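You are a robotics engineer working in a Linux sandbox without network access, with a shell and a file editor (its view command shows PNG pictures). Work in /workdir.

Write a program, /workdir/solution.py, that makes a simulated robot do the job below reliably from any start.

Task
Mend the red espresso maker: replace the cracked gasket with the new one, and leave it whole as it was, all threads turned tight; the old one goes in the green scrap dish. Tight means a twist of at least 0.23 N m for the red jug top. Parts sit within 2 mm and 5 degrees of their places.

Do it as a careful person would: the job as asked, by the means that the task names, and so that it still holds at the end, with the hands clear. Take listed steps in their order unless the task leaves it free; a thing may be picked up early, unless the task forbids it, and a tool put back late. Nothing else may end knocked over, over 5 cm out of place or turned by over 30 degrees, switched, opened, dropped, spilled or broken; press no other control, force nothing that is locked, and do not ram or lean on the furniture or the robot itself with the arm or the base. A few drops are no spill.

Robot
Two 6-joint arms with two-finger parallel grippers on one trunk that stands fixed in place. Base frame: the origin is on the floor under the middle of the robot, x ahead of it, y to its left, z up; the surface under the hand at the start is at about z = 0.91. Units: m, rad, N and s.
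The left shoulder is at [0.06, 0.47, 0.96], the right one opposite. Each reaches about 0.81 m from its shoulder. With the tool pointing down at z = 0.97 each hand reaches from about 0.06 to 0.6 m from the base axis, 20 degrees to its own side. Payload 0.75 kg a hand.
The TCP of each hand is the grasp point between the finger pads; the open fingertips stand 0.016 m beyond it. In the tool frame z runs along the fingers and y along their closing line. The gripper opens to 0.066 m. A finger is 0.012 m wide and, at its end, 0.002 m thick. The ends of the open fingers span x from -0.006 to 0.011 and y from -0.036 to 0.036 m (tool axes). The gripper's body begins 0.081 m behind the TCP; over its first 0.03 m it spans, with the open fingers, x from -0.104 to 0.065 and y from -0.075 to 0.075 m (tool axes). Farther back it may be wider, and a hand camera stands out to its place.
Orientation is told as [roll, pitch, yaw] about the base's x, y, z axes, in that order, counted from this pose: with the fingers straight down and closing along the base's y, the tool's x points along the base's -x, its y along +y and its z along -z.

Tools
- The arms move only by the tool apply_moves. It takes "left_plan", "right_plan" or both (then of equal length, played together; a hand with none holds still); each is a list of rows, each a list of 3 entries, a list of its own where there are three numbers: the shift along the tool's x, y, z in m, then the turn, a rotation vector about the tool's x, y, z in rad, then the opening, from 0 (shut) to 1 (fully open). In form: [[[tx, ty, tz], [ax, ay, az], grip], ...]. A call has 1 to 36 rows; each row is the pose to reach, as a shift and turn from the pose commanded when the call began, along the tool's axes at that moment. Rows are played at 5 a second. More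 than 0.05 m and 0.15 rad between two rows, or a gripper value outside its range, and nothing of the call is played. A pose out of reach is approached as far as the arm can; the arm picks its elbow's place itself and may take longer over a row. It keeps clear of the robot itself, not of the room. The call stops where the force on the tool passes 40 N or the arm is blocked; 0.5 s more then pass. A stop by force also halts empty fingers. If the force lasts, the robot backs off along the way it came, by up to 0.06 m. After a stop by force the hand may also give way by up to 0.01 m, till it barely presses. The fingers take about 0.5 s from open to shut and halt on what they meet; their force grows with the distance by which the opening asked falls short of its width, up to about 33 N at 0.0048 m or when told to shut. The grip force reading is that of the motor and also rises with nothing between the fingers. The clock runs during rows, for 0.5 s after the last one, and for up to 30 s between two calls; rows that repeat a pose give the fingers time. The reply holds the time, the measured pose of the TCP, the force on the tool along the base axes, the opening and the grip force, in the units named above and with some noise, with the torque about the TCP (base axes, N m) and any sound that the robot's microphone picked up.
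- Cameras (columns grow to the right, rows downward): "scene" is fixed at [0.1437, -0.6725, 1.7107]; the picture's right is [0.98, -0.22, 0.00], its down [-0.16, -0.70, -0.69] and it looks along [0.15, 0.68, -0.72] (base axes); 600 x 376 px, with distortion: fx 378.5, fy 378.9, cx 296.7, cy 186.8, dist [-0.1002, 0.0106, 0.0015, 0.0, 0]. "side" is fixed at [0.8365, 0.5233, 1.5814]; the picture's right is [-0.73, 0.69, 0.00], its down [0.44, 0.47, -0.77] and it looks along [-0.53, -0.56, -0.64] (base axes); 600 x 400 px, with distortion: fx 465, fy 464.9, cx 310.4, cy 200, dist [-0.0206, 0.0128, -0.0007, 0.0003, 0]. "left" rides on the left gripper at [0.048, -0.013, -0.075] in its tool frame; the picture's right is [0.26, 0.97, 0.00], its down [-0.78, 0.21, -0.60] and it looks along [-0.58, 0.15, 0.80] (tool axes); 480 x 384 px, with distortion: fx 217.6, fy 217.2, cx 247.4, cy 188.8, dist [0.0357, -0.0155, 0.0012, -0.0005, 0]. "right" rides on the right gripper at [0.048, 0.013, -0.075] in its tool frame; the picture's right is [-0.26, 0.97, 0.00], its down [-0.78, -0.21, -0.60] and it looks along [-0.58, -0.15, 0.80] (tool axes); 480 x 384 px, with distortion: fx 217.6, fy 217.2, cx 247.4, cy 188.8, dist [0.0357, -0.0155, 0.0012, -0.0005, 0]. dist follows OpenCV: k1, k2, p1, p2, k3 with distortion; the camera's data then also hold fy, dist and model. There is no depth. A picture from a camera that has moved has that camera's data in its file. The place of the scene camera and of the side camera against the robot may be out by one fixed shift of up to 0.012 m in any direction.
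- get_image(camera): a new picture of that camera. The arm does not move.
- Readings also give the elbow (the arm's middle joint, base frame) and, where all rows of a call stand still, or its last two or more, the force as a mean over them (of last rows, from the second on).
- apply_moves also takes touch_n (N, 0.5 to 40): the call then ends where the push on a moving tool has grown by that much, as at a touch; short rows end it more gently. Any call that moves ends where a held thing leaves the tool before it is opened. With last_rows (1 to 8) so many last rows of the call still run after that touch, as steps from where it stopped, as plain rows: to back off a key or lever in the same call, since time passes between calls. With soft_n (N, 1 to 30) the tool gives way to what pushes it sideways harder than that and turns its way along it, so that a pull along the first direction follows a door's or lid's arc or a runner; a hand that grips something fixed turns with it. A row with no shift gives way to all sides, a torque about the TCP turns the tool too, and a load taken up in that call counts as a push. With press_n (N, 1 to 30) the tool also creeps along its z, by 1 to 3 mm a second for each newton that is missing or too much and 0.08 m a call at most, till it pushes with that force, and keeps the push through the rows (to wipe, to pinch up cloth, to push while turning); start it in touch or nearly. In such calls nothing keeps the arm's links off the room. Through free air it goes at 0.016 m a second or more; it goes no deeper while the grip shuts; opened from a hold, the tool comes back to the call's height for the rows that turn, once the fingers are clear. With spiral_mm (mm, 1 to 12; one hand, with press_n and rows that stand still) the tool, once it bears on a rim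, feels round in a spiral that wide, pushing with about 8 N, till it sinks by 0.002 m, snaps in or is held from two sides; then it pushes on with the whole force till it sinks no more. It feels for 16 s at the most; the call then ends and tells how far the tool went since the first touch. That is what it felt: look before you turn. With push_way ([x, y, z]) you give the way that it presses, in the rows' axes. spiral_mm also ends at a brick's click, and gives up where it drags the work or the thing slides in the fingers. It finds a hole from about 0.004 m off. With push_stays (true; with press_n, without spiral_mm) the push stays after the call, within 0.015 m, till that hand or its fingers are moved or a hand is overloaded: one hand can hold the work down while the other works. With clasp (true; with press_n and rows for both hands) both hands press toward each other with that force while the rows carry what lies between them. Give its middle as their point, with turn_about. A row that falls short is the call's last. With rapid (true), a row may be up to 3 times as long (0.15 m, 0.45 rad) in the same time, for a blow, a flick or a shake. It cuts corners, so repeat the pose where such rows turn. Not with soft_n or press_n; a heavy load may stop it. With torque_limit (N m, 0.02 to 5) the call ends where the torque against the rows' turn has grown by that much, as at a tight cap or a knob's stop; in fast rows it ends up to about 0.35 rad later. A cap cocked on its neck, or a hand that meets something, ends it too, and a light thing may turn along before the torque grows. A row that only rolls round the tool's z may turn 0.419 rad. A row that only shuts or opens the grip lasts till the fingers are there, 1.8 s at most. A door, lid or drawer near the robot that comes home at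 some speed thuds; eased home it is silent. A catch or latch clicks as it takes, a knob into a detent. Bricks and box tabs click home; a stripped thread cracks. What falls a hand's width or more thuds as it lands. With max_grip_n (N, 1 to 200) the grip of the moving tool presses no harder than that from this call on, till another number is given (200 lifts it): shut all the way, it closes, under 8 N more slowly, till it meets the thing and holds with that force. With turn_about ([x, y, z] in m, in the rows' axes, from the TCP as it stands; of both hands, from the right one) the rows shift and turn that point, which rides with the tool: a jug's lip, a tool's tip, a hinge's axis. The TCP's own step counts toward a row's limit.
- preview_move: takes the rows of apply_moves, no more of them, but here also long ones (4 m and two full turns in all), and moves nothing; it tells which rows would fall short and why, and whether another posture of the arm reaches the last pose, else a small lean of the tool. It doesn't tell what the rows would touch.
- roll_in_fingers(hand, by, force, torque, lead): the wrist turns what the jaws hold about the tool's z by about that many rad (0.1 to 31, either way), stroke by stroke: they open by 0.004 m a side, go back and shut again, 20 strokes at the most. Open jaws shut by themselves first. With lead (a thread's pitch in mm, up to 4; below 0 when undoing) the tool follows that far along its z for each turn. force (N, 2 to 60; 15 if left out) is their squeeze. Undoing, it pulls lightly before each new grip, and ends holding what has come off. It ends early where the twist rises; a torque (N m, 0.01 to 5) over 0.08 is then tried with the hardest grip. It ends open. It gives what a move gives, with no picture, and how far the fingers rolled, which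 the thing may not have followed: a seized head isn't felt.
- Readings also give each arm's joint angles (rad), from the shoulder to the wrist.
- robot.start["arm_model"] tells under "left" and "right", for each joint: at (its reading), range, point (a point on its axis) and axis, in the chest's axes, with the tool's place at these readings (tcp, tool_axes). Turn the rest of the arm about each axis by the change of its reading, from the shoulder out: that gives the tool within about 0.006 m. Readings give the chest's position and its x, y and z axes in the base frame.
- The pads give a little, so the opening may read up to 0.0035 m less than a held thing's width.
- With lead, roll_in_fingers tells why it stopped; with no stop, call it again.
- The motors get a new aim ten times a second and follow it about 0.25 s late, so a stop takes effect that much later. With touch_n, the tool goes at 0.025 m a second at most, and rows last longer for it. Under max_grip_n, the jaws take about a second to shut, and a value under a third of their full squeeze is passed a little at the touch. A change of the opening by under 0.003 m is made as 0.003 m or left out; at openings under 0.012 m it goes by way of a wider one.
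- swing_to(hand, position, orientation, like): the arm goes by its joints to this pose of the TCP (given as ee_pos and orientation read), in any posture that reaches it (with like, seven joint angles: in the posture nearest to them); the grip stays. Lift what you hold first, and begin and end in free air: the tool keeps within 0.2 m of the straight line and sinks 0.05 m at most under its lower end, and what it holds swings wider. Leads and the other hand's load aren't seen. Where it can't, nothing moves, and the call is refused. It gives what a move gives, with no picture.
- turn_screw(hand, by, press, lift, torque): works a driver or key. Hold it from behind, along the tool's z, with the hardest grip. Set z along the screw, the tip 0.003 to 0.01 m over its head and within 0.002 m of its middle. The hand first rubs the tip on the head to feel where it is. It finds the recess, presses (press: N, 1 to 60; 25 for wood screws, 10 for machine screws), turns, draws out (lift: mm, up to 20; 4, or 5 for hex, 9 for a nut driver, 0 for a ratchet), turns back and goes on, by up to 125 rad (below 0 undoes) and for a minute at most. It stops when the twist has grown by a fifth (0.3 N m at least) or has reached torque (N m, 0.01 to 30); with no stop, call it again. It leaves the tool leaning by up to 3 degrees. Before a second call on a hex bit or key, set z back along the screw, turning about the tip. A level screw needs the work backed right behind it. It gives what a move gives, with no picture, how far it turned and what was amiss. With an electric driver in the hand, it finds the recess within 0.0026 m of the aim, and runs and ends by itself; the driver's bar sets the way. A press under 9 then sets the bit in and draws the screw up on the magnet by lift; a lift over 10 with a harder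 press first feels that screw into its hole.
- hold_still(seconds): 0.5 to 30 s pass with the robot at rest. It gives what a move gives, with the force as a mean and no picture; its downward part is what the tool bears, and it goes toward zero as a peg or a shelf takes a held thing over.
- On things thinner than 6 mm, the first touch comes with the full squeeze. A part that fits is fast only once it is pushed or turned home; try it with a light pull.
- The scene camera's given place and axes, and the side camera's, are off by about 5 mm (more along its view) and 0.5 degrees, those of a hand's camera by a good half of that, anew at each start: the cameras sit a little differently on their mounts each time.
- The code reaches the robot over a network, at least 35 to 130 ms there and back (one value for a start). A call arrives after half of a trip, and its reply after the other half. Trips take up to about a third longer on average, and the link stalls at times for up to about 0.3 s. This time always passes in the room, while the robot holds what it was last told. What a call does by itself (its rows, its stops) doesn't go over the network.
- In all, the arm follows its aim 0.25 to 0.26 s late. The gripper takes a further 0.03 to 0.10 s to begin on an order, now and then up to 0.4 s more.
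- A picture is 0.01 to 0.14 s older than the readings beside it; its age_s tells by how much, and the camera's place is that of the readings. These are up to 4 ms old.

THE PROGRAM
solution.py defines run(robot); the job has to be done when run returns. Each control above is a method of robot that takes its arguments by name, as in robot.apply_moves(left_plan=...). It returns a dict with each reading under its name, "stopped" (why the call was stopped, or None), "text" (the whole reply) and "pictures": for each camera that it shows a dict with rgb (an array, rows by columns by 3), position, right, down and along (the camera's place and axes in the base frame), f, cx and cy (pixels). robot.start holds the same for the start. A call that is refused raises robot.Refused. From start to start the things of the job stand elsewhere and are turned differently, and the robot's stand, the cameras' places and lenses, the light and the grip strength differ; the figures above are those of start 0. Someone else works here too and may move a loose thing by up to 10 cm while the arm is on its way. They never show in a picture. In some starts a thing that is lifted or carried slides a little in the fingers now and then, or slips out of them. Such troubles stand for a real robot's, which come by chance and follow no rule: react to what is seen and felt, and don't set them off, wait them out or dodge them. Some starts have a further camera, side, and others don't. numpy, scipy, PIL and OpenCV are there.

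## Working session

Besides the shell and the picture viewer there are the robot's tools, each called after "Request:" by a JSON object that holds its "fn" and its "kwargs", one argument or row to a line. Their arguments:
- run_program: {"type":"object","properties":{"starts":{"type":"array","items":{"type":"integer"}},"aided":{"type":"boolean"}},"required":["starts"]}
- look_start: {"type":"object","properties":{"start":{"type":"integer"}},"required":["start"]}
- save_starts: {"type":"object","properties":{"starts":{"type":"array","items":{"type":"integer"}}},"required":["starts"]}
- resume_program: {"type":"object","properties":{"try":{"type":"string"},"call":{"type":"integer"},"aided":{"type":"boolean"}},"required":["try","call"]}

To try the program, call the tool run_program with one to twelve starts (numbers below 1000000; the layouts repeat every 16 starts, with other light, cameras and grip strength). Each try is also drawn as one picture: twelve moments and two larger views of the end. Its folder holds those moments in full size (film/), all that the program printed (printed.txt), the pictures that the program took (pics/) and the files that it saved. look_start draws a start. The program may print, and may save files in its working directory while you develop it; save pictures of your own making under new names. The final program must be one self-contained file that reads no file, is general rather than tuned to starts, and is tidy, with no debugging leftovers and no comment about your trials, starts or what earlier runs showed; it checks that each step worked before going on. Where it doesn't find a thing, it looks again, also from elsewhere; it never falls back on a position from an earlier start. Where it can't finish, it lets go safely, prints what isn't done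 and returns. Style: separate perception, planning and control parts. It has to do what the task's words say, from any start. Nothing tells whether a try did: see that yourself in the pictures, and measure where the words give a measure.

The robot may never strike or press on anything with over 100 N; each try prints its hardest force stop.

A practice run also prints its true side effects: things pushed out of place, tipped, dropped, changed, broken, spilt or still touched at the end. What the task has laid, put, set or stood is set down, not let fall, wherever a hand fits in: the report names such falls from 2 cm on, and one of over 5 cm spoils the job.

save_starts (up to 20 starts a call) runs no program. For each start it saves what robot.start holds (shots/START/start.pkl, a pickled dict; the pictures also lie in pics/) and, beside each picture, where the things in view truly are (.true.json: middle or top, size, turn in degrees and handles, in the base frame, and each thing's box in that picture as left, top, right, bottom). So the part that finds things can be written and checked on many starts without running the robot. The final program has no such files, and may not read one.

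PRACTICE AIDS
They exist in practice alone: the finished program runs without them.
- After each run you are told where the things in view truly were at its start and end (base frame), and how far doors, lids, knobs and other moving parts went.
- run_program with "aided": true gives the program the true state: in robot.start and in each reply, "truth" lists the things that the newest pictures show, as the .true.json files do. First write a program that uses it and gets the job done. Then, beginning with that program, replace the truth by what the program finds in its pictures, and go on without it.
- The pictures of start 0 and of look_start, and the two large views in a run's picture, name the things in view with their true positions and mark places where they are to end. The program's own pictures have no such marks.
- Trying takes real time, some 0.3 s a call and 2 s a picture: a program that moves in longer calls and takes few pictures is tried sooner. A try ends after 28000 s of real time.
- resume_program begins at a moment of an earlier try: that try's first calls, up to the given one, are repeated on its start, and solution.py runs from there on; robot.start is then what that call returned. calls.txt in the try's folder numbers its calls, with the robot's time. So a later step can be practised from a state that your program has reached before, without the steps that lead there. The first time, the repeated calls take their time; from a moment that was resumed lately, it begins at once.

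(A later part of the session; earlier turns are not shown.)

Request:
{"fn": "run_program", "kwargs": {
  "starts": [0,1,2,3,4,5,6,7,8,9,10,11],
  "aided": true
}}

```text
start 0: the program ran to its end; ended at 464 s after 304 calls; force stops 0; side effects: none; picture: runs/056_start0/film.png
truly, at the start (base frame, m): two-cup boiler middle [0.379, 0.115, 0.939], turned -136.0 degrees; new gasket middle [0.442, -0.023, 0.932], turned -96.0 degrees; red jug top middle [0.387, 0.123, 1.013], turned -136.0 degrees; scrap top [0.485, 0.299, 0.914], turned 148.0 degrees; green scrap dish middle [0.485, 0.299, 0.919], turned 148.0 degrees; spares box middle [0.442, -0.023, 0.92], turned -96.0 degrees; kitchen scale tare button middle [0.664, 0.185, 0.929], slid to -0.0 (shut 0.0, open 0.002)
truly, at the end (base frame, m): two-cup boiler middle [0.35, 0.127, 0.939], turned 46.0 degrees; new gasket middle [0.442, -0.023, 0.932], turned -96.0 degrees; red jug top middle [0.347, 0.138, 1.019], turned -76.0 degrees; scrap top [0.485, 0.299, 0.914], turned 148.0 degrees; spares box middle [0.442, -0.023, 0.92], turned -96.0 degrees; green scrap dish middle [0.485, 0.299, 0.919], turned 148.0 degrees; kitchen scale tare button middle [0.664, 0.185, 0.929], slid to -0.0 (shut 0.0, open 0.002); saucer middle [0.7, 0.05, 0.918], turned -90.0 degrees; top cutlery unit drawer middle [0.54, -0.148, 0.78], slid to 0.0 (shut 0.0, open 0.475); pantry cupboard drawer middle [0.54, 0.285, 0.781], slid to 0.0 (shut 0.0, open 0.475); kitchen scale middle [0.75, 0.24, 0.919], turned -90.0 degrees; saucer middle [0.68, -0.09, 0.918], turned -90.0 degrees
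truly, parts that move: kitchen scale tare button slides from 0 (shut) to 2 (open) mm: -0 at the start, -0 to -0 on the way, -0 at the end; top cutlery unit drawer slides from 0 (shut) to 475 (open) mm: 0 at the start, 0 to 0 on the way, 0 at the end; pantry cupboard drawer slides from 0 (shut) to 475 (open) mm: 0 at the start, 0 to 0 on the way, 0 at the end; second cutlery unit drawer slides from 0 (shut) to 475 (open) mm: 0 at the start, 0 to 0 on the way, 0 at the end
87 STOPPED stopped in row 5 (left hand): the held thing left the tool; the commanded pose is now the measured one
Setback: the jug is not where it was.
90 SETBACK the jug is not where it was
Setback: the jug does not come off.
119 SETBACK the jug does not come off
Setback: the jug has moved.
136 SETBACK the jug has moved
Setback: the jug does not come off.
158 SETBACK the jug does not come off
Setback: the jug has moved.
177 SETBACK the jug has moved
Setback: the jug does not come off.
199 SETBACK the jug does not come off
Setback: the jug has moved.
216 SETBACK the jug has moved
Setback: the jug does not come off.
266 SETBACK the jug does not come off
Setback: the jug has moved.
283 SETBACK the jug has moved
Setback: the jug does not come off.
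304 SETBACK the jug does not come off
304 == TROUBLE the jug does not come off
  File "solution.py", line 2796, in run
    say('== STEP', k, what, 'pics', ROBOT.pics, '%.0fs' % (time.time() - t0), 'clock', job.link.readings['clock']); save(job, 'state%d.pkl' % k); job.persist(step)
                                                                                                                                                  ~~~~~~~~~~~^^^^^^
  File "solution.py", line 2672, in persist
    raise Trouble(str(setback))

start 1: the program ran to its end; ended at 313 s after 202 calls; force stops 0; side effects: none; picture: runs/056_start1/film.png
truly, at the start (base frame, m): two-cup boiler middle [0.381, 0.118, 0.939], turned -35.0 degrees; new gasket middle [0.332, -0.042, 0.932], turned -103.0 degrees; red jug top middle [0.372, 0.125, 1.013], turned -35.0 degrees; scrap top [0.441, 0.405, 0.914], turned -58.0 degrees; green scrap dish middle [0.441, 0.405, 0.919], turned -58.0 degrees; kitchen scale tare button middle [0.614, 0.185, 0.929], slid to -0.0 (shut 0.0, open 0.002); espresso cup middle [0.595, -0.27, 0.938], turned 150.0 degrees; spares box middle [0.332, -0.042, 0.92], turned -103.0 degrees; pantry cupboard drawer middle [0.49, 0.285, 0.781], slid to 0.0 (shut 0.0, open 0.475)
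truly, at the end (base frame, m): two-cup boiler middle [0.384, 0.14, 0.939], turned -90.0 degrees; new gasket middle [0.332, -0.042, 0.932], turned -103.0 degrees; filter plate middle [0.385, 0.138, 0.974], turned -89.0 degrees; red jug top middle [0.377, 0.221, 0.945], turned 61.0 degrees; cracked gasket middle [0.385, 0.139, 0.971], turned -89.0 degrees; scrap top [0.441, 0.405, 0.914], turned -58.0 degrees; green scrap dish middle [0.441, 0.405, 0.919], turned -58.0 degrees; kitchen scale tare button middle [0.614, 0.185, 0.929], slid to -0.0 (shut 0.0, open 0.002); spares box middle [0.332, -0.042, 0.92], turned -103.0 degrees; pantry cupboard drawer middle [0.49, 0.285, 0.781], slid to 0.0 (shut 0.0, open 0.475); kitchen scale middle [0.7, 0.24, 0.919], turned -90.0 degrees; saucer middle [0.65, 0.05, 0.918], turned -90.0 degrees; espresso cup middle [0.595, -0.27, 0.938], turned 150.0 degrees
truly, parts that move: kitchen scale tare button slides from 0 (shut) to 2 (open) mm: -0 at the start, -0 to -0 on the way, -0 at the end; pantry cupboard drawer slides from 0 (shut) to 475 (open) mm: 0 at the start, 0 to 0 on the way, 0 at the end; top cutlery unit drawer slides from 0 (shut) to 475 (open) mm: 0 at the start, 0 to 0 on the way, 0 at the end; second cutlery unit drawer slides from 0 (shut) to 475 (open) mm: 0 at the start, 0 to 0 on the way, 0 at the end
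141 lever left Lever(lean=np.float64(0.44999999999999996), swing=np.float64(1.5009831567151235), flipped=False, foot=(0.031, 0.1035))
172 lever left Lever(lean=np.float64(0.3), swing=np.float64(1.275835683207855), flipped=False, foot=(0.031, 0.1035))
202 == TROUBLE no hand can stand the fallen jug up
  File "solution.py", line 2665, in persist
    self.hands.stand_up_jug()
    ~~~~~~~~~~~~~~~~~~~~~~~^^
  File "solution.py", line 2126, in stand_up_jug
    hand, lever = self.planner.lever()
                  ~~~~~~~~~~~~~~~~~~^^
  File "solution.py", line 1656, in lever
    raise Trouble("no hand can stand the fallen jug up")

start 2: the program ran to its end; ended at 244 s after 158 calls; force stops 0; side effects: none; picture: runs/056_start2/film.png
truly, at the start (base frame, m): two-cup boiler middle [0.358, 0.191, 0.939], turned -116.0 degrees; new gasket middle [0.386, -0.037, 0.932], turned -52.0 degrees; red jug top middle [0.363, 0.201, 1.013], turned -116.0 degrees; scrap top [0.364, 0.348, 0.914], turned -105.0 degrees; green scrap dish middle [0.364, 0.348, 0.919], turned -105.0 degrees; kitchen scale tare button middle [0.614, 0.185, 0.929], slid to -0.0 (shut 0.0, open 0.002); espresso cup middle [0.595, -0.27, 0.938], turned 150.0 degrees; pantry cupboard drawer middle [0.49, 0.285, 0.781], slid to 0.0 (shut 0.0, open 0.475); spares box middle [0.386, -0.037, 0.92], turned -52.0 degrees
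truly, at the end (base frame, m): two-cup boiler middle [0.358, 0.198, 0.939], turned -107.0 degrees; new gasket middle [0.386, -0.037, 0.932], turned -52.0 degrees; filter plate middle [0.358, 0.199, 0.974], turned -107.0 degrees; red jug top middle [0.505, 0.197, 0.94], turned 6.0 degrees; cracked gasket middle [0.358, 0.199, 0.971], turned -107.0 degrees; scrap top [0.364, 0.348, 0.914], turned -105.0 degrees; kitchen scale tare button middle [0.614, 0.185, 0.929], slid to -0.0 (shut 0.0, open 0.002); green scrap dish middle [0.364, 0.348, 0.919], turned -105.0 degrees; kitchen scale middle [0.7, 0.24, 0.919], turned -90.0 degrees; saucer middle [0.65, 0.05, 0.918], turned -90.0 degrees; spares box middle [0.386, -0.037, 0.92], turned -52.0 degrees; pantry cupboard drawer middle [0.49, 0.285, 0.781], slid to 0.0 (shut 0.0, open 0.475); saucer middle [0.63, -0.09, 0.918], turned -90.0 degrees; espresso cup middle [0.595, -0.27, 0.938], turned 150.0 degrees
truly, parts that move: kitchen scale tare button slides from 0 (shut) to 2 (open) mm: -0 at the start, -0 to -0 on the way, -0 at the end; pantry cupboard drawer slides from 0 (shut) to 475 (open) mm: 0 at the start, 0 to 0 on the way, 0 at the end; top cutlery unit drawer slides from 0 (shut) to 475 (open) mm: 0 at the start, 0 to 0 on the way, 0 at the end; second cutlery unit drawer slides from 0 (shut) to 475 (open) mm: 0 at the start, 0 to 0 on the way, 0 at the end
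119 lever left Lever(lean=np.float64(0.0), swing=np.float64(1.5009831567151235), flipped=False, foot=(0.031, 0.1035))
158 == TROUBLE no hand can stand the fallen jug up
  File "solution.py", line 2665, in persist
    self.hands.stand_up_jug()
    ~~~~~~~~~~~~~~~~~~~~~~~^^
  File "solution.py", line 2126, in stand_up_jug
    hand, lever = self.planner.lever()
                  ~~~~~~~~~~~~~~~~~~^^
  File "solution.py", line 1656, in lever
    raise Trouble("no hand can stand the fallen jug up")

start 3: the program ran to its end; ended at 366 s after 238 calls; force stops 0; side effects: sp top is still touched; picture: runs/056_start3/film.png
truly, at the start (base frame, m): two-cup boiler middle [0.451, 0.159, 0.939], turned -105.0 degrees; new gasket middle [0.334, 0.035, 0.932], turned -101.0 degrees; red jug top middle [0.454, 0.17, 1.013], turned -105.0 degrees; scrap top [0.463, 0.33, 0.914], turned 15.0 degrees; green scrap dish middle [0.463, 0.33, 0.919], turned 15.0 degrees; kitchen scale tare button middle [0.614, 0.235, 0.929], slid to -0.0 (shut 0.0, open 0.002); spares box middle [0.334, 0.035, 0.92], turned -101.0 degrees; pantry cupboard drawer middle [0.49, 0.335, 0.781], slid to 0.0 (shut 0.0, open 0.475); espresso cup middle [0.595, -0.22, 0.938], turned 150.0 degrees; kitchen scale middle [0.7, 0.29, 0.919], turned -90.0 degrees
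truly, at the end (base frame, m): two-cup boiler middle [0.425, 0.166, 0.939], turned -111.0 degrees; new gasket middle [0.334, 0.035, 0.932], turned -101.0 degrees; filter plate middle [0.425, 0.166, 0.974], turned -111.0 degrees; red jug top middle [0.2, 0.247, 0.822], turned 11.0 degrees; cracked gasket middle [0.425, 0.166, 0.971], turned -111.0 degrees; scrap top [0.463, 0.33, 0.914], turned 15.0 degrees; spares box middle [0.334, 0.035, 0.92], turned -101.0 degrees; green scrap dish middle [0.463, 0.33, 0.919], turned 15.0 degrees; saucer middle [0.65, 0.1, 0.918], turned -90.0 degrees; pantry cupboard drawer middle [0.49, 0.335, 0.781], slid to -0.0 (shut 0.0, open 0.475); kitchen scale middle [0.7, 0.29, 0.919], turned -90.0 degrees; saucer middle [0.63, -0.04, 0.918], turned -90.0 degrees
truly, parts that move: kitchen scale tare button slides from 0 (shut) to 2 (open) mm: -0 at the start, -0 to -0 on the way, -0 at the end; pantry cupboard drawer slides from 0 (shut) to 475 (open) mm: 0 at the start, 0 to 0 on the way, -0 at the end; top cutlery unit drawer slides from 0 (shut) to 475 (open) mm: 0 at the start, 0 to 0 on the way, 0 at the end; second cutlery unit drawer slides from 0 (shut) to 475 (open) mm: 0 at the start, 0 to 0 on the way, 0 at the end
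127 lever left Lever(lean=np.float64(0.75), swing=np.float64(1.5009831567151235), flipped=False, foot=(0.031, 0.1035))
158 lever left Lever(lean=np.float64(0.75), swing=np.float64(1.5009831567151235), flipped=False, foot=(0.031, 0.1035))
196 lever left Lever(lean=np.float64(0.75), swing=np.float64(1.5009831567151235), flipped=False, foot=(0.031, 0.1035))
Setback: the jug is not where it was.
202 SETBACK the jug is not where it was
212 lever left Lever(lean=np.float64(0.75), swing=np.float64(1.5009831567151235), flipped=False, foot=(0.031, 0.1035))
Setback: the jug is not where it was.
218 SETBACK the jug is not where it was
238 == TROUBLE the jug is not to be found
  File "solution.py", line 2674, in persist
    self.hands.refind(setback.name)
    ~~~~~~~~~~~~~~~~~^^^^^^^^^^^^^^
  File "solution.py", line 2054, in refind
    self.search(name)
    ~~~~~~~~~~~^^^^^^
  File "solution.py", line 2049, in search
    raise Trouble(f"the {name} is not to be found")

start 4: the program ran to its end; ended at 246 s after 158 calls; force stops 0; side effects: none; picture: runs/056_start4/film.png
truly, at the start (base frame, m): two-cup boiler middle [0.355, 0.215, 0.939], turned -54.0 degrees; new gasket middle [0.316, -0.045, 0.932], turned -87.0 degrees; red jug top middle [0.348, 0.224, 1.013], turned -54.0 degrees; scrap top [0.393, 0.355, 0.914], turned -74.0 degrees; green scrap dish middle [0.393, 0.355, 0.919], turned -74.0 degrees; espresso cup middle [0.595, -0.27, 0.938], turned 150.0 degrees; pantry cupboard drawer middle [0.49, 0.285, 0.781], slid to 0.0 (shut 0.0, open 0.475)
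truly, at the end (base frame, m): two-cup boiler middle [0.353, 0.213, 0.939], turned -113.0 degrees; new gasket middle [0.316, -0.045, 0.932], turned -87.0 degrees; filter plate middle [0.354, 0.212, 0.974], turned -113.0 degrees; red jug top middle [0.452, 0.172, 0.94], turned 6.0 degrees; cracked gasket middle [0.354, 0.213, 0.971], turned -113.0 degrees; scrap top [0.393, 0.355, 0.914], turned -74.0 degrees; kitchen scale tare button middle [0.614, 0.185, 0.929], slid to -0.0 (shut 0.0, open 0.002); saucer middle [0.65, 0.05, 0.918], turned -90.0 degrees; kitchen scale middle [0.7, 0.24, 0.919], turned -90.0 degrees; green scrap dish middle [0.393, 0.355, 0.919], turned -74.0 degrees; pantry cupboard drawer middle [0.49, 0.285, 0.781], slid to 0.0 (shut 0.0, open 0.475); spares box middle [0.316, -0.045, 0.92], turned -87.0 degrees; saucer middle [0.63, -0.09, 0.918], turned -90.0 degrees; mug middle [0.81, -0.06, 0.957], turned -140.0 degrees; top cutlery unit drawer middle [0.49, -0.148, 0.78], slid to 0.0 (shut 0.0, open 0.475); teaspoon middle [0.68, -0.175, 0.917], turned 5.0 degrees
truly, parts that move: pantry cupboard drawer slides from 0 (shut) to 475 (open) mm: 0 at the start, 0 to 0 on the way, 0 at the end; kitchen scale tare button slides from 0 (shut) to 2 (open) mm: -0 at the start, -0 to -0 on the way, -0 at the end; top cutlery unit drawer slides from 0 (shut) to 475 (open) mm: 0 at the start, 0 to 0 on the way, 0 at the end; second cutlery unit drawer slides from 0 (shut) to 475 (open) mm: 0 at the start, 0 to 0 on the way, 0 at the end
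Setback: the left arm does not reach.
122 SETBACK the left arm does not reach
Setback: the left arm does not reach.
126 SETBACK the left arm does not reach
Setback: the left arm does not reach.
130 SETBACK the left arm does not reach
Setback: the left arm does not reach.
134 SETBACK the left arm does not reach
Setback: the left arm does not reach.
138 SETBACK the left arm does not reach
Setback: the left arm does not reach.
142 SETBACK the left arm does not reach
Setback: the left arm does not reach.
146 SETBACK the left arm does not reach
Setback: the left arm does not reach.
150 SETBACK the left arm does not reach
Setback: the left arm does not reach.
154 SETBACK the left arm does not reach
Setback: the left arm does not reach.
158 SETBACK the left arm does not reach
158 == TROUBLE the left arm does not reach
  File "solution.py", line 2796, in run
    say('== STEP', k, what, 'pics', ROBOT.pics, '%.0fs' % (time.time() - t0), 'clock', job.link.readings['clock']); save(job, 'state%d.pkl' % k); job.persist(step)
                                                                                                                                                  ~~~~~~~~~~~^^^^^^
  File "solution.py", line 2672, in persist
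    raise Trouble(str(setback))

start 5: the program ran to its end; ended at 411 s after 275 calls; force stops 0; side effects: none; picture: runs/056_start5/film.png
truly, at the start (base frame, m): two-cup boiler middle [0.356, 0.046, 0.939], turned -94.0 degrees; new gasket middle [0.435, -0.077, 0.932], turned -87.0 degrees; red jug top middle [0.357, 0.058, 1.013], turned -94.0 degrees; scrap top [0.461, 0.187, 0.914], turned -12.0 degrees; spares box middle [0.435, -0.077, 0.92], turned -87.0 degrees; green scrap dish middle [0.461, 0.187, 0.919], turned -12.0 degrees; kitchen scale tare button middle [0.614, 0.135, 0.929], slid to -0.0 (shut 0.0, open 0.002); saucer middle [0.63, -0.14, 0.918], turned -90.0 degrees; top cutlery unit drawer middle [0.49, -0.198, 0.78], slid to 0.0 (shut 0.0, open 0.475)
truly, at the end (base frame, m): two-cup boiler middle [0.321, 0.1, 0.939], turned -115.0 degrees; new gasket middle [0.435, -0.077, 0.932], turned -87.0 degrees; filter plate middle [0.32, 0.101, 0.974], turned -114.0 degrees; red jug top middle [0.348, 0.4, 0.94], turned -58.0 degrees; cracked gasket middle [0.32, 0.101, 0.971], turned -115.0 degrees; scrap top [0.461, 0.187, 0.914], turned -12.0 degrees; green scrap dish middle [0.461, 0.187, 0.919], turned -12.0 degrees; pantry cupboard drawer middle [0.49, 0.235, 0.781], slid to 0.0 (shut 0.0, open 0.475); kitchen scale tare button middle [0.614, 0.135, 0.929], slid to -0.0 (shut 0.0, open 0.002); kitchen scale middle [0.7, 0.19, 0.919], turned -90.0 degrees; espresso cup middle [0.595, -0.32, 0.938], turned 150.0 degrees
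truly, parts that move: kitchen scale tare button slides from 0 (shut) to 2 (open) mm: -0 at the start, -0 to -0 on the way, -0 at the end; top cutlery unit drawer slides from 0 (shut) to 475 (open) mm: 0 at the start, 0 to 0 on the way, 0 at the end; pantry cupboard drawer slides from 0 (shut) to 475 (open) mm: 0 at the start, 0 to 0 on the way, 0 at the end; second cutlery unit drawer slides from 0 (shut) to 475 (open) mm: 0 at the start, 0 to 0 on the way, 0 at the end
 foot=(0.031, 0.1035))
Setback: the jug is not where it was.
142 SETBACK the jug is not where it was
148 lever left Lever(lean=np.float64(0.44999999999999996), swing=np.float64(1.5009831567151235), flipped=False, foot=(0.031, 0.1035))
Setback: the jug is not where it was.
157 SETBACK the jug is not where it was
163 lever left Lever(lean=np.float64(0.44999999999999996), swing=np.float64(1.5009831567151235), flipped=False, foot=(0.031, 0.1035))
Setback: the jug is not where it was.
172 SETBACK the jug is not where it was
178 lever left Lever(lean=np.float64(0.44999999999999996), swing=np.float64(1.5009831567151235), flipped=False, foot=(0.031, 0.1035))
Setback: the jug is not where it was.
184 SETBACK the jug is not where it was
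190 lever left Lever(lean=np.float64(0.44999999999999996), swing=np.float64(1.5009831567151235), flipped=False, foot=(0.031, 0.1035))
Setback: the jug is not where it was.
199 SETBACK the jug is not where it was
205 lever left Lever(lean=np.float64(0.44999999999999996), swing=np.float64(1.5009831567151235), flipped=False, foot=(0.031, 0.1035))
Setback: the jug is not where it was.
215 SETBACK the jug is not where it was
221 lever left Lever(lean=np.float64(0.44999999999999996), swing=np.float64(1.5009831567151235), flipped=False, foot=(0.031, 0.1035))
Setback: the jug is not where it was.
230 SETBACK the jug is not where it was
236 lever left Lever(lean=np.float64(0.44999999999999996), swing=np.float64(1.5009831567151235), flipped=False, foot=(0.031, 0.1035))
Setback: the jug is not where it was.
245 SETBACK the jug is not where it was
251 lever left Lever(lean=np.float64(0.44999999999999996), swing=np.float64(1.5009831567151235), flipped=False, foot=(0.031, 0.1035))
Setback: the jug is not where it was.
260 SETBACK the jug is not where it was
266 lever left Lever(lean=np.float64(0.44999999999999996), swing=np.float64(1.5009831567151235), flipped=False, foot=(0.031, 0.1035))
Setback: the jug is not where it was.
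275 SETBACK the jug is not where it was
275 == TROUBLE the jug is not where it was
  File "solution.py", line 2819, in <lambda>
    Job.steps = lambda self: _steps(self)[:2] + [('topple', lambda: topple(self))]
                                                                    ~~~~~~^^^^^^
  File "solution.py", line 2817, in topple
    self.persist(lambda: None); say('VERDICT stood', world.places['jug'], truth('jug'))
    ~~~~~~~~~~~~^^^^^^^^^^^^^^
  File "solution.py", line 2672, in persist
    raise Trouble(str(setback))

start 6: the program ran to its end; ended at 330 s after 208 calls; force stops 0; side effects: none; picture: runs/056_start6/film.png
truly, at the start (base frame, m): two-cup boiler middle [0.346, 0.201, 0.939], turned -146.0 degrees; new gasket middle [0.325, 0.072, 0.932], turned -80.0 degrees; red jug top middle [0.355, 0.207, 1.013], turned -146.0 degrees; scrap top [0.339, 0.379, 0.914], turned 178.0 degrees; green scrap dish middle [0.339, 0.379, 0.919], turned 178.0 degrees; spares box middle [0.325, 0.072, 0.92], turned -80.0 degrees
truly, at the end (base frame, m): two-cup boiler middle [0.341, 0.207, 0.939], turned -169.0 degrees; new gasket middle [0.325, 0.072, 0.932], turned -80.0 degrees; filter plate middle [0.34, 0.207, 0.974], turned -169.0 degrees; red jug top middle [0.437, 0.18, 0.963], turned -42.0 degrees; cracked gasket middle [0.341, 0.207, 0.971], turned -169.0 degrees; scrap top [0.339, 0.379, 0.914], turned 178.0 degrees; green scrap dish middle [0.339, 0.379, 0.919], turned 178.0 degrees; pantry cupboard drawer middle [0.49, 0.385, 0.781], slid to 0.0 (shut 0.0, open 0.475); spares box middle [0.325, 0.072, 0.92], turned -80.0 degrees; kitchen scale tare button middle [0.614, 0.285, 0.929], slid to -0.0 (shut 0.0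, open 0.002)
truly, parts that move: kitchen scale tare button slides from 0 (shut) to 2 (open) mm: -0 at the start, -0 to -0 on the way, -0 at the end; pantry cupboard drawer slides from 0 (shut) to 475 (open) mm: 0 at the start, 0 to 0 on the way, 0 at the end; top cutlery unit drawer slides from 0 (shut) to 475 (open) mm: 0 at the start, 0 to 0 on the way, 0 at the end
133 lever left Lever(lean=np.float64(0.15), swing=np.float64(1.0506882097005863), flipped=False, foot=(0.031, 0.1035))
Setback: the jug is not where it was.
138 SETBACK the jug is not where it was
143 lever left Lever(lean=np.float64(0.6), swing=np.float64(1.5009831567151235), flipped=False, foot=(0.031, 0.1035))
185 lever left Lever(lean=np.float64(0.8999999999999999), swing=np.float64(1.5009831567151235), flipped=False, foot=(0.031, 0.1035))
208 == DONE pics 50 905s

start 7: the program ran to its end; ended at 331 s after 213 calls; force stops 0; side effects: none; picture: runs/056_start7/film.png
truly, at the start (base frame, m): two-cup boiler middle [0.421, 0.177, 0.939], turned -100.0 degrees; new gasket middle [0.447, -0.022, 0.932], turned -92.0 degrees; red jug top middle [0.423, 0.188, 1.013], turned -100.0 degrees; scrap top [0.556, 0.311, 0.914], turned -101.0 degrees; green scrap dish middle [0.556, 0.311, 0.919], turned -101.0 degrees; espresso cup middle [0.645, -0.32, 0.938], turned 150.0 degrees; spares box middle [0.447, -0.022, 0.92], turned -92.0 degrees
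truly, at the end (base frame, m): two-cup boiler middle [0.414, 0.182, 0.939], turned -161.0 degrees; new gasket middle [0.447, -0.022, 0.932], turned -92.0 degrees; filter plate middle [0.414, 0.182, 0.974], turned -161.0 degrees; red jug top middle [0.425, 0.346, 0.963], turned -35.0 degrees; cracked gasket middle [0.414, 0.182, 0.971], turned -161.0 degrees; scrap top [0.558, 0.311, 0.914], turned -101.0 degrees; green scrap dish middle [0.558, 0.311, 0.919], turned -101.0 degrees
truly, parts that move: kitchen scale tare button slides from 0 (shut) to 2 (open) mm: -0 at the start, -0 to -0 on the way, -0 at the end; pantry cupboard drawer slides from 0 (shut) to 475 (open) mm: 0 at the start, 0 to 0 on the way, 0 at the end; top cutlery unit drawer slides from 0 (shut) to 475 (open) mm: 0 at the start, 0 to 0 on the way, 0 at the end
129 lever left Lever(lean=np.float64(0.75), swing=np.float64(1.5009831567151235), flipped=False, foot=(0.031, 0.1035))
160 lever left Lever(lean=np.float64(0.75), swing=np.float64(1.5009831567151235), flipped=False, foot=(0.031, 0.1035))
191 lever left Lever(lean=np.float64(0.75), swing=np.float64(1.5009831567151235), flipped=False, foot=(0.031, 0.1035))
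213 == DONE pics 52 910s

start 8: the program ran to its end; ended at 161 s after 106 calls; force stops 0; side effects: none; picture: runs/056_start8/film.png
truly, at the start (base frame, m): two-cup boiler middle [0.347, 0.155, 0.939], turned -125.0 degrees; new gasket middle [0.32, -0.076, 0.932], turned -75.0 degrees; red jug top middle [0.354, 0.164, 1.013], turned -125.0 degrees; scrap top [0.455, 0.361, 0.914], turned -61.0 degrees; green scrap dish middle [0.455, 0.361, 0.919], turned -61.0 degrees; espresso cup middle [0.595, -0.32, 0.938], turned 150.0 degrees; pantry cupboard drawer middle [0.49, 0.235, 0.781], slid to 0.0 (shut 0.0, open 0.475); kitchen scale tare button middle [0.614, 0.135, 0.929], slid to -0.0 (shut 0.0, open 0.002)
truly, at the end (base frame, m): two-cup boiler middle [0.343, 0.156, 0.939], turned -116.0 degrees; new gasket middle [0.32, -0.076, 0.932], turned -75.0 degrees; filter plate middle [0.343, 0.156, 0.974], turned -117.0 degrees; red jug top middle [0.392, 0.191, 0.952], turned 59.0 degrees; cracked gasket middle [0.343, 0.156, 0.971], turned -117.0 degrees; scrap top [0.455, 0.361, 0.914], turned -61.0 degrees; green scrap dish middle [0.455, 0.361, 0.919], turned -61.0 degrees; kitchen scale tare button middle [0.614, 0.135, 0.929], slid to -0.0 (shut 0.0, open 0.002); pantry cupboard drawer middle [0.49, 0.235, 0.781], slid to 0.0 (shut 0.0, open 0.475); spares box middle [0.32, -0.076, 0.92], turned -75.0 degrees; kitchen scale middle [0.7, 0.19, 0.919], turned -90.0 degrees; saucer middle [0.65, 0.0, 0.918], turned -90.0 degrees; espresso cup middle [0.595, -0.32, 0.938], turned 150.0 degrees
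truly, parts that move: pantry cupboard drawer slides from 0 (shut) to 475 (open) mm: 0 at the start, 0 to 0 on the way, 0 at the end; kitchen scale tare button slides from 0 (shut) to 2 (open) mm: -0 at the start, -0 to -0 on the way, -0 at the end; top cutlery unit drawer slides from 0 (shut) to 475 (open) mm: 0 at the start, 0 to 0 on the way, 0 at the end; second cutlery unit drawer slides from 0 (shut) to 475 (open) mm: 0 at the start, 0 to 0 on the way, 0 at the end
106 == TROUBLE no hand can stand the fallen jug up
  File "solution.py", line 2665, in persist
    self.hands.stand_up_jug()
    ~~~~~~~~~~~~~~~~~~~~~~~^^
  File "solution.py", line 2126, in stand_up_jug
    hand, lever = self.planner.lever()
                  ~~~~~~~~~~~~~~~~~~^^
  File "solution.py", line 1656, in lever
    raise Trouble("no hand can stand the fallen jug up")

start 9: the program ran to its end; ended at 248 s after 164 calls; force stops 0; side effects: none; picture: runs/056_start9/film.png
truly, at the start (base frame, m): two-cup boiler middle [0.398, 0.24, 0.939], turned -145.0 degrees; new gasket middle [0.511, -0.094, 0.932], turned -99.0 degrees; red jug top middle [0.407, 0.247, 1.013], turned -145.0 degrees; scrap top [0.521, 0.389, 0.914], turned -106.0 degrees; green scrap dish middle [0.521, 0.389, 0.919], turned -106.0 degrees; espresso cup middle [0.645, -0.32, 0.938], turned 150.0 degrees; pantry cupboard drawer middle [0.54, 0.235, 0.781], slid to 0.0 (shut 0.0, open 0.475)
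truly, at the end (base frame, m): two-cup boiler middle [0.374, 0.213, 0.939], turned -110.0 degrees; new gasket middle [0.511, -0.094, 0.932], turned -99.0 degrees; filter plate middle [0.372, 0.213, 0.974], turned -108.0 degrees; red jug top middle [0.45, 0.156, 0.94], turned 57.0 degrees; cracked gasket middle [0.373, 0.213, 0.971], turned -109.0 degrees; scrap top [0.521, 0.389, 0.914], turned -106.0 degrees; green scrap dish middle [0.521, 0.389, 0.919], turned -106.0 degrees; kitchen scale tare button middle [0.664, 0.135, 0.929], slid to -0.0 (shut 0.0, open 0.002); spares box middle [0.511, -0.094, 0.92], turned -99.0 degrees; pantry cupboard drawer middle [0.54, 0.235, 0.781], slid to 0.0 (shut 0.0, open 0.475); kitchen scale middle [0.75, 0.19, 0.919], turned -90.0 degrees; saucer middle [0.7, 0.0, 0.918], turned -90.0 degrees
truly, parts that move: pantry cupboard drawer slides from 0 (shut) to 475 (open) mm: 0 at the start, 0 to 0 on the way, 0 at the end; kitchen scale tare button slides from 0 (shut) to 2 (open) mm: -0 at the start, -0 to -0 on the way, -0 at the end; top cutlery unit drawer slides from 0 (shut) to 475 (open) mm: 0 at the start, 0 to 0 on the way, 0 at the end
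132 lever left Lever(lean=np.float64(0.15), swing=np.float64(1.275835683207855), flipped=False, foot=(0.031, 0.1035))
164 == TROUBLE no hand can stand the fallen jug up
  File "solution.py", line 2665, in persist
    self.hands.stand_up_jug()
    ~~~~~~~~~~~~~~~~~~~~~~~^^
  File "solution.py", line 2126, in stand_up_jug
    hand, lever = self.planner.lever()
                  ~~~~~~~~~~~~~~~~~~^^
  File "solution.py", line 1656, in lever
    raise Trouble("no hand can stand the fallen jug up")

start 10: the program ran to its end; ended at 387 s after 249 calls; force stops 0; side effects: none; picture: runs/056_start10/film.png
truly, at the start (base frame, m): two-cup boiler middle [0.357, 0.094, 0.939], turned -53.0 degrees; new gasket middle [0.445, -0.043, 0.932], turned -115.0 degrees; red jug top middle [0.351, 0.104, 1.013], turned -53.0 degrees; scrap top [0.46, 0.256, 0.914], turned -19.0 degrees; green scrap dish middle [0.46, 0.256, 0.919], turned -19.0 degrees; spares box middle [0.445, -0.043, 0.92], turned -115.0 degrees; kitchen scale tare button middle [0.614, 0.185, 0.929], slid to -0.0 (shut 0.0, open 0.002); espresso cup middle [0.595, -0.27, 0.938], turned 150.0 degrees; pantry cupboard drawer middle [0.49, 0.285, 0.781], slid to 0.0 (shut 0.0, open 0.475)
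truly, at the end (base frame, m): two-cup boiler middle [0.336, 0.106, 0.939], turned -130.0 degrees; new gasket middle [0.445, -0.043, 0.932], turned -115.0 degrees; filter plate middle [0.336, 0.107, 0.974], turned -129.0 degrees; red jug top middle [0.324, 0.445, 0.963], turned -70.0 degrees; cracked gasket middle [0.336, 0.107, 0.971], turned -129.0 degrees; scrap top [0.46, 0.256, 0.914], turned -19.0 degrees; green scrap dish middle [0.46, 0.256, 0.919], turned -19.0 degrees; espresso cup middle [0.595, -0.27, 0.938], turned 150.0 degrees
truly, parts that move: kitchen scale tare button slides from 0 (shut) to 2 (open) mm: -0 at the start, -0 to -0 on the way, -0 at the end; pantry cupboard drawer slides from 0 (shut) to 475 (open) mm: 0 at the start, 0 to 0 on the way, 0 at the end; top cutlery unit drawer slides from 0 (shut) to 475 (open) mm: 0 at the start, 0 to 0 on the way, 0 at the end; second cutlery unit drawer slides from 0 (shut) to 475 (open) mm: 0 at the start, 0 to 0 on the way, 0 at the end
132 lever left Lever(lean=np.float64(0.75), swing=np.float64(1.5009831567151235), flipped=False, foot=(0.031, 0.1035))
164 lever left Lever(lean=np.float64(0.75), swing=np.float64(1.5009831567151235), flipped=False, foot=(0.031, 0.1035))
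196 lever left Lever(lean=np.float64(0.6), swing=np.float64(1.5009831567151235), flipped=False, foot=(0.031, 0.1035))
Setback: the jug is not where it was.
206 SETBACK the jug is not where it was
212 lever left Lever(lean=np.float64(0.6), swing=np.float64(1.5009831567151235), flipped=False, foot=(0.031, 0.1035))
Setback: the jug is not where it was.
221 SETBACK the jug is not where it was
227 lever left Lever(lean=np.float64(0.75), swing=np.float64(1.5009831567151235), flipped=False, foot=(0.031, 0.1035))
249 == DONE pics 60 944s

start 11: the program ran to its end; ended at 391 s after 264 calls; force stops 0; side effects: none; picture: runs/056_start11/film.png
truly, at the start (base frame, m): two-cup boiler middle [0.363, 0.39, 0.939], turned -139.0 degrees; new gasket middle [0.381, 0.019, 0.932], turned -79.0 degrees; red jug top middle [0.372, 0.398, 1.013], turned -139.0 degrees; scrap top [0.367, 0.252, 0.914], turned 97.0 degrees; green scrap dish middle [0.367, 0.252, 0.919], turned 97.0 degrees; pantry cupboard drawer middle [0.49, 0.335, 0.781], slid to 0.0 (shut 0.0, open 0.475); kitchen scale tare button middle [0.614, 0.235, 0.929], slid to -0.0 (shut 0.0, open 0.002); espresso cup middle [0.595, -0.22, 0.938], turned 150.0 degrees
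truly, at the end (base frame, m): two-cup boiler middle [0.311, 0.128, 0.939], turned -160.0 degrees; new gasket middle [0.381, 0.019, 0.932], turned -79.0 degrees; filter plate middle [0.311, 0.128, 0.974], turned -160.0 degrees; red jug top middle [0.405, 0.478, 0.94], turned -75.0 degrees; cracked gasket middle [0.312, 0.128, 0.971], turned -160.0 degrees; scrap top [0.367, 0.252, 0.914], turned 97.0 degrees; pantry cupboard drawer middle [0.49, 0.335, 0.781], slid to 0.0 (shut 0.0, open 0.475); green scrap dish middle [0.367, 0.252, 0.919], turned 97.0 degrees; kitchen scale tare button middle [0.614, 0.235, 0.929], slid to -0.0 (shut 0.0, open 0.002); kitchen scale middle [0.7, 0.29, 0.919], turned -90.0 degrees; kettle base plug middle [0.82, 0.72, 1.03], turned 0.0 degrees; saucer middle [0.65, 0.1, 0.918], turned -90.0 degrees
truly, parts that move: pantry cupboard drawer slides from 0 (shut) to 475 (open) mm: 0 at the start, 0 to 0 on the way, 0 at the end; kitchen scale tare button slides from 0 (shut) to 2 (open) mm: -0 at the start, -0 to -0 on the way, -0 at the end; top cutlery unit drawer slides from 0 (shut) to 475 (open) mm: 0 at the start, 0 to 0 on the way, 0 at the end
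 foot=(0.031, 0.1035))
Setback: the jug is not where it was.
133 SETBACK the jug is not where it was
139 lever left Lever(lean=np.float64(0.44999999999999996), swing=np.float64(1.5009831567151235), flipped=False, foot=(0.031, 0.1035))
Setback: the jug is not where it was.
148 SETBACK the jug is not where it was
154 lever left Lever(lean=np.float64(0.44999999999999996), swing=np.float64(1.5009831567151235), flipped=False, foot=(0.031, 0.1035))
Setback: the jug is not where it was.
160 SETBACK the jug is not where it was
166 lever left Lever(lean=np.float64(0.44999999999999996), swing=np.float64(1.5009831567151235), flipped=False, foot=(0.031, 0.1035))
Setback: the jug is not where it was.
172 SETBACK the jug is not where it was
178 lever left Lever(lean=np.float64(0.44999999999999996), swing=np.float64(1.5009831567151235), flipped=False, foot=(0.031, 0.1035))
Setback: the jug is not where it was.
187 SETBACK the jug is not where it was
193 lever left Lever(lean=np.float64(0.44999999999999996), swing=np.float64(1.5009831567151235), flipped=False, foot=(0.031, 0.1035))
Setback: the jug is not where it was.
202 SETBACK the jug is not where it was
208 lever left Lever(lean=np.float64(0.44999999999999996), swing=np.float64(1.5009831567151235), flipped=False, foot=(0.031, 0.1035))
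Setback: the jug is not where it was.
217 SETBACK the jug is not where it was
223 lever left Lever(lean=np.float64(0.44999999999999996), swing=np.float64(1.5009831567151235), flipped=False, foot=(0.031, 0.1035))
Setback: the jug is not where it was.
232 SETBACK the jug is not where it was
238 lever left Lever(lean=np.float64(0.44999999999999996), swing=np.float64(1.5009831567151235), flipped=False, foot=(0.031, 0.1035))
Setback: the jug is not where it was.
249 SETBACK the jug is not where it was
255 lever left Lever(lean=np.float64(0.44999999999999996), swing=np.float64(1.5009831567151235), flipped=False, foot=(0.031, 0.1035))
Setback: the jug is not where it was.
264 SETBACK the jug is not where it was
264 == TROUBLE the jug is not where it was
  File "solution.py", line 2819, in <lambda>
    Job.steps = lambda self: _steps(self)[:2] + [('topple', lambda: topple(self))]
                                                                    ~~~~~~^^^^^^
  File "solution.py", line 2817, in topple
    self.persist(lambda: None); say('VERDICT stood', world.places['jug'], truth('jug'))
    ~~~~~~~~~~~~^^^^^^^^^^^^^^
  File "solution.py", line 2672, in persist
    raise Trouble(str(setback))
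```

```bash
cd /workdir; cut -c1-190 runs/056_start0/log.txt | head -60
```

```text
0 == STEP 0 find the things pics 0 0s clock 0.0000
14 size 1.0035 0.9364
17 == STEP 1 take the jug off pics 8 77s clock 24.1000
17 setup left (381.4 121.6 h0.0 t0.0 y44) 72.0000
35 holder 0.0627
69 CRANK 6:31 13:22 21:15 28:12 36:05 52:11 69:15 72:07
69 twirl 4.6895 0.0949
81 twirl 4.6895 0.1287
85 likeness 0.9896
87 STOPPED stopped in row 5 (left hand): the held thing left the tool; the commanded pose is now the measured one
90 SETBACK the jug is not where it was
94 refind (380.3 124.5 h5.9 t0.0 y-75) 0.8913 None 0.0000
96 refind (380.2 124.4 h5.7 t0.0 y-71) 0.8901 None 0.0000
108 twirl 1.2000 0.1117
112 likeness 0.3668
119 valve (379.2 124.0 h0.0 t0.0 y57) 242.7174
119 SETBACK the jug does not come off
130 twirl 3.1943 0.2567
136 SETBACK the jug has moved
147 twirl 3.1943 0.1770
151 likeness 0.5062
158 valve (374.0 124.9 h0.0 t0.0 y-73) 232.6369
158 SETBACK the jug does not come off
171 twirl 3.2822 0.1108
177 SETBACK the jug has moved
187 twirl 3.2822 0.1888
191 likeness 0.5193
199 valve (364.7 127.3 h0.0 t0.0 y-158) 237.2232
199 SETBACK the jug does not come off
210 twirl 3.2422 0.2534
216 SETBACK the jug has moved
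216 setup left (360.3 127.3 h0.0 t0.0 y15) 48.0000
216 carry jug left True (360.3 127.3 h4.7 t0.0 y78)
236 jug height 0.0009
252 twirl 3.2422 0.1677
256 likeness 0.4464
266 valve (357.6 129.9 h0.0 t0.0 y-52) 238.1171
266 SETBACK the jug does not come off
277 twirl 3.2344 0.1734
283 SETBACK the jug has moved
293 twirl 3.2344 0.2142
297 likeness 0.3532
304 valve (350.7 133.6 h0.0 t0.0 y-3) 105.4484
304 SETBACK the jug does not come off
304 == TROUBLE the jug does not come off
304 TIME 1092 cpu 48 {'swing_to': 201, 'get_image': 134, 'apply_moves': 693}
```

```bash
cd /workdir; for s in 1 2 3 4 8 9; do echo "--- $s"; sed -n '/STEP 2/,$p' runs/056_start$s/log.txt | grep -v -e TIME -e settle -e 'STEP' | sed 's/Lever(lean=np.float64(\(....\)[0-9]*)*, swing=np.float64(\(....\)[0-9]*), flipped=\(.\).*/\1 \2 \3/' | cut -c1-150 | head -28; done
```

```text
--- 1
137 VERDICT toppled 7.1556 T [0.399, 0.229, 0.948] y91.0 t87 [0.894, 1.003]
139 refind (381.6 246.8 h-53.6 t0.0 y-152) 0.4337 (445.4 243.0 h-1.2 t0.0 y5) 0.9167
141 refind (392.7 243.4 h-61.5 t0.0 y-152) 0.3200 (445.5 242.5 h-2.1 t0.0 y4) 0.9067
141 VERDICT found (445.5 242.5 h-2.1 t0.0 y4) T [0.399, 0.229, 0.948] y91.0 t87 [0.894, 1.003]
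141 lever left 0.44 1.50 F
145 fallen (443.4 241.2 h-2.7 t0.0 y2) 0.6545
148 fallen (443.9 241.4 h-2.1 t0.0 y2) 0.5667
151 lever grip 0.0156
153 VERDICT lever [ 7.4 -0.7  4. ] mm [-0.2  1.4  0.1] deg 0.0156 T [0.377, 0.228, 0.974] y81.0 t27 [0.903, 1.045]
153 lever end 0.0156
159 refind (347.5 236.1 h-49.3 t0.0 y-152) 0.8909 (319.6 275.8 h-0.5 t0.0 y131) 0.4512
161 refind (347.7 235.8 h-49.7 t0.0 y-100) 0.9368 (404.0 257.0 h0.6 t0.0 y25) 0.6133
161 VERDICT stood (347.7 235.8 h-49.7 t0.0 y-100) T [0.35, 0.226, 0.963] y80.0 t0 [0.91, 1.017]
168 VERDICT toppled 1.1416 T [0.385, 0.227, 0.948] y71.0 t87 [0.896, 0.999]
170 refind (375.5 239.8 h-56.3 t0.0 y-100) 0.5057 (433.3 222.4 h-1.5 t0.0 y-16) 0.8873
172 refind (381.8 240.6 h-61.5 t0.0 y-100) 0.3800 (433.8 222.5 h-1.5 t0.0 y-16) 0.8933
172 VERDICT found (433.8 222.5 h-1.5 t0.0 y-16) T [0.385, 0.227, 0.948] y71.0 t87 [0.896, 0.999]
172 lever left 0.3) 1.27 F
175 fallen (431.5 221.5 h-2.7 t0.0 y-18) 0.6909
179 fallen (429.5 221.7 h-3.6 t0.0 y-19) 0.7273
182 lever grip 0.0154
184 VERDICT lever [ 5.7 -1.1  5.8] mm [-0.1  1.4  0.3] deg 0.0127 T [0.362, 0.235, 0.972] y61.0 t18 [0.905, 1.038]
184 lever end 0.0127
189 refind (345.6 248.8 h-49.6 t0.0 y-100) 0.8545 (402.8 259.4 h0.9 t0.0 y7) 0.5316
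191 refind (345.7 248.5 h-49.6 t0.0 y-118) 0.9479 (339.3 291.6 h-0.3 t0.0 y121) 0.6500
191 VERDICT stood (345.7 248.5 h-49.6 t0.0 y-120) T [0.344, 0.24, 0.963] y61.0 t0 [0.91, 1.017]
198 VERDICT toppled -13.3839 T [0.377, 0.221, 0.945] y61.0 t87 [0.903, 0.987]
200 refind (369.8 234.8 h-55.4 t0.0 y-120) 0.5172 (424.0 206.8 h-1.4 t0.0 y-27) 0.8732
--- 2
104 VERDICT toppled 60.5432 T [0.528, 0.274, 0.963] y11.0 t0 [0.91, 1.017]
106 refind (539.1 276.1 h-50.0 t0.0 y-169) 0.8636 (517.4 282.8 h0.5 t0.0 y175) 0.6452
108 refind (538.9 275.9 h-49.9 t0.0 y-169) 0.9121 (519.6 307.9 h0.8 t0.0 y144) 0.5921
108 VERDICT found None T [0.528, 0.274, 0.963] y11.0 t0 [0.91, 1.017]
108 VERDICT stood (538.9 275.9 h-49.9 t0.0 y-169) T [0.528, 0.274, 0.963] y11.0 t0 [0.91, 1.017]
115 VERDICT toppled -104.3065 T [0.503, 0.221, 0.94] y-13.0 t87 [0.879, 1.002]
117 refind (505.5 219.1 h-49.1 t0.0 y-169) 0.3793 (498.7 168.8 h-1.3 t0.0 y-106) 0.9608
119 refind (500.5 223.6 h-62.0 t0.0 y-169) 0.4000 (499.9 169.9 h-1.6 t0.0 y-105) 0.9250
119 VERDICT found (499.9 169.9 h-1.6 t0.0 y-105) T [0.503, 0.221, 0.94] y-13.0 t87 [0.879, 1.002]
119 lever left 0.0) 1.50 F
123 fallen (498.8 169.5 h-0.9 t0.0 y-104) 0.7447
127 fallen (498.8 169.6 h-0.3 t0.0 y-105) 0.5778
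137 lever grip 0.0155
139    not located left
139 VERDICT lever [11.8 -1.3  7.7] mm [ 0.8  0.6 -0.2] deg 0.0155 T [0.506, 0.233, 0.969] y12.0 t17 [0.901, 1.037]
139 lever end 0.0155
145 refind (519.3 251.5 h-50.0 t0.0 y-169) 0.8989 (504.0 293.6 h0.5 t0.0 y138) 0.6049
147 refind (519.0 251.4 h-49.9 t0.0 y-165) 0.9570 (584.0 235.1 h0.5 t0.0 y-23) 0.5775
147 VERDICT stood (519.0 251.4 h-49.9 t0.0 y-165) T [0.509, 0.249, 0.963] y16.0 t0 [0.91, 1.017]
154 VERDICT toppled -77.3157 T [0.505, 0.197, 0.94] y6.0 t87 [0.879, 1.002]
156 refind (510.4 197.0 h-52.8 t0.0 y-165) 0.4386 (519.6 146.9 h-1.3 t0.0 y-84) 0.8491
158 refind (505.6 197.5 h-58.8 t0.0 y-165) 0.2889 (519.8 147.3 h-1.5 t0.0 y-84) 0.9211
158 VERDICT found (519.8 147.3 h-1.5 t0.0 y-84) T [0.505, 0.197, 0.94] y6.0 t87 [0.879, 1.002]
158 == TROUBLE no hand can stand the fallen jug up
--- 3
123 VERDICT toppled -112.4007 T [0.274, 0.192, 0.938] y-21.0 t87 [0.87, 1.006]
125 refind (275.6 191.1 h-49.0 t0.0 y166) 0.4098 (258.8 144.4 h-1.3 t0.0 y-113) 1.0000
127 refind (271.3 197.1 h-60.7 t0.0 y166) 0.2925 (259.7 144.6 h-1.5 t0.0 y-112) 0.9367
127 VERDICT found (259.7 144.6 h-1.5 t0.0 y-112) T [0.274, 0.192, 0.938] y-21.0 t87 [0.87, 1.006]
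127 lever left 0.75 1.50 F
131 fallen (259.7 146.0 h-1.9 t0.0 y-112) 0.7385
134 fallen (259.6 145.8 h-1.8 t0.0 y-113) 0.8209
137 lever grip 0.0157
139 VERDICT lever [6.8 1.4 2.7] mm [ 0.7  1.1 -0.8] deg 0.0157 T [0.278, 0.204, 0.969] y10.0 t25 [0.893, 1.045]
139 lever end 0.0157
145 refind (299.8 236.8 h-49.8 t0.0 y166) 0.9355 (273.0 270.1 h0.4 t0.0 y151) 0.5432
147 refind (299.7 236.5 h-50.6 t0.0 y-166) 0.9479 (337.1 279.1 h0.1 t0.0 y72) 0.5625
147 VERDICT stood (299.7 236.5 h-50.6 t0.0 y-168) T [0.293, 0.232, 0.963] y13.0 t0 [0.91, 1.017]
154 VERDICT toppled 72.4927 T [0.261, 0.301, 0.936] y-14.0 t87 [0.865, 1.008]
156 refind (251.0 306.8 h-51.1 t0.0 y-168) 0.4545 (269.5 352.1 h-1.3 t0.0 y81) 0.9000
158 refind (254.1 306.5 h-60.1 t0.0 y-168) 0.3564 (272.8 349.7 h-1.6 t0.0 y80) 0.8987
158 VERDICT found (272.8 349.7 h-1.6 t0.0 y80) T [0.261, 0.301, 0.936] y-14.0 t87 [0.865, 1.008]
158 lever left 0.75 1.50 F
162 fallen (270.3 350.9 h-0.8 t0.0 y80) 0.8116
165 fallen (270.3 351.4 h-0.4 t0.0 y81) 0.7576
169 lever grip 0.0155
171 VERDICT lever [ 4.9 -0.5  7.6] mm [-1.4  0.2  1. ] deg 0.0157 T [0.26, 0.295, 0.968] y-58.0 t17 [0.897, 1.039]
171 lever end 0.0157
177 refind (258.1 270.1 h-50.5 t0.0 y-168) 0.9143 (316.0 281.6 h0.3 t0.0 y20) 0.6111
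179 refind (258.1 270.5 h-50.5 t0.0 y120) 0.9583 (298.6 309.7 h0.4 t0.0 y50) 0.5443
179 VERDICT stood (258.1 270.5 h-50.5 t0.0 y120) T [0.257, 0.278, 0.963] y-59.0 t0 [0.91, 1.017]
186 VERDICT toppled -68.0894 T [0.2, 0.247, 0.822] y11.0 t68 [0.744, 0.9]
188 refind None 0.0000 None 0.0000
--- 4
122 SETBACK the left arm does not reach
126 SETBACK the left arm does not reach
130 SETBACK the left arm does not reach
134 SETBACK the left arm does not reach
138 SETBACK the left arm does not reach
142 SETBACK the left arm does not reach
146 SETBACK the left arm does not reach
150 SETBACK the left arm does not reach
154 SETBACK the left arm does not reach
158 SETBACK the left arm does not reach
158 == TROUBLE the left arm does not reach
--- 8
102 VERDICT toppled -22.3883 T [0.392, 0.191, 0.952] y59.0 t87 [0.884, 1.02]
104 refind (384.2 205.3 h-54.3 t0.0 y164) 0.6024 (442.9 177.4 h-2.0 t0.0 y-26) 0.8333
106 refind (389.4 199.0 h-61.1 t0.0 y164) 0.3400 (384.0 160.3 h1.5 t0.0 y-114) 0.7875
106 VERDICT found (384.0 160.3 h1.5 t0.0 y-114) T [0.392, 0.191, 0.952] y59.0 t87 [0.884, 1.02]
106 == TROUBLE no hand can stand the fallen jug up
--- 9
128 VERDICT toppled -60.1458 T [0.444, 0.227, 0.952] y18.0 t87 [0.885, 1.019]
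130 refind (453.4 228.2 h-48.9 t0.0 y165) 0.2549 (472.3 179.3 h-2.7 t0.0 y-69) 1.0000
132 refind (454.3 226.6 h-53.8 t0.0 y165) 0.3093 (468.9 179.9 h-1.9 t0.0 y-71) 0.6579
132 VERDICT found (468.9 179.9 h-1.9 t0.0 y-71) T [0.444, 0.227, 0.952] y18.0 t87 [0.885, 1.019]
132 lever left 0.15 1.27 F
136 fallen (470.9 180.7 h-2.9 t0.0 y-71) 0.7636
140 fallen (470.4 181.0 h-2.0 t0.0 y-71) 0.5660
143 lever grip 0.0155
145    not located left
145 VERDICT lever [ 7.2 -0.   4.4] mm [ 0.4  0.8 -0.9] deg 0.0127 T [0.434, 0.25, 0.972] y-14.0 t17 [0.903, 1.042]
145 lever end 0.0127
151 refind (441.6 262.6 h-49.9 t0.0 y165) 0.9727 (422.1 311.9 h0.8 t0.0 y132) 0.5122
153 refind (441.7 262.4 h-50.3 t0.0 y163) 0.9579 (431.0 305.7 h0.3 t0.0 y126) 0.5500
153 VERDICT stood (441.7 262.4 h-50.3 t0.0 y165) T [0.43, 0.267, 0.963] y-15.0 t0 [0.91, 1.017]
160 VERDICT toppled -29.0336 T [0.45, 0.156, 0.94] y57.0 t87 [0.879, 1.002]
162 refind None 0.0000 (496.9 132.1 h-0.1 t0.0 y-36) 0.7500
164 refind (451.5 171.0 h-56.3 t0.0 y165) 0.4842 (499.9 135.6 h-1.2 t0.0 y-32) 0.9589
164 VERDICT found (499.9 135.6 h-1.2 t0.0 y-32) T [0.45, 0.156, 0.94] y57.0 t87 [0.879, 1.002]
164 == TROUBLE no hand can stand the fallen jug up
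```

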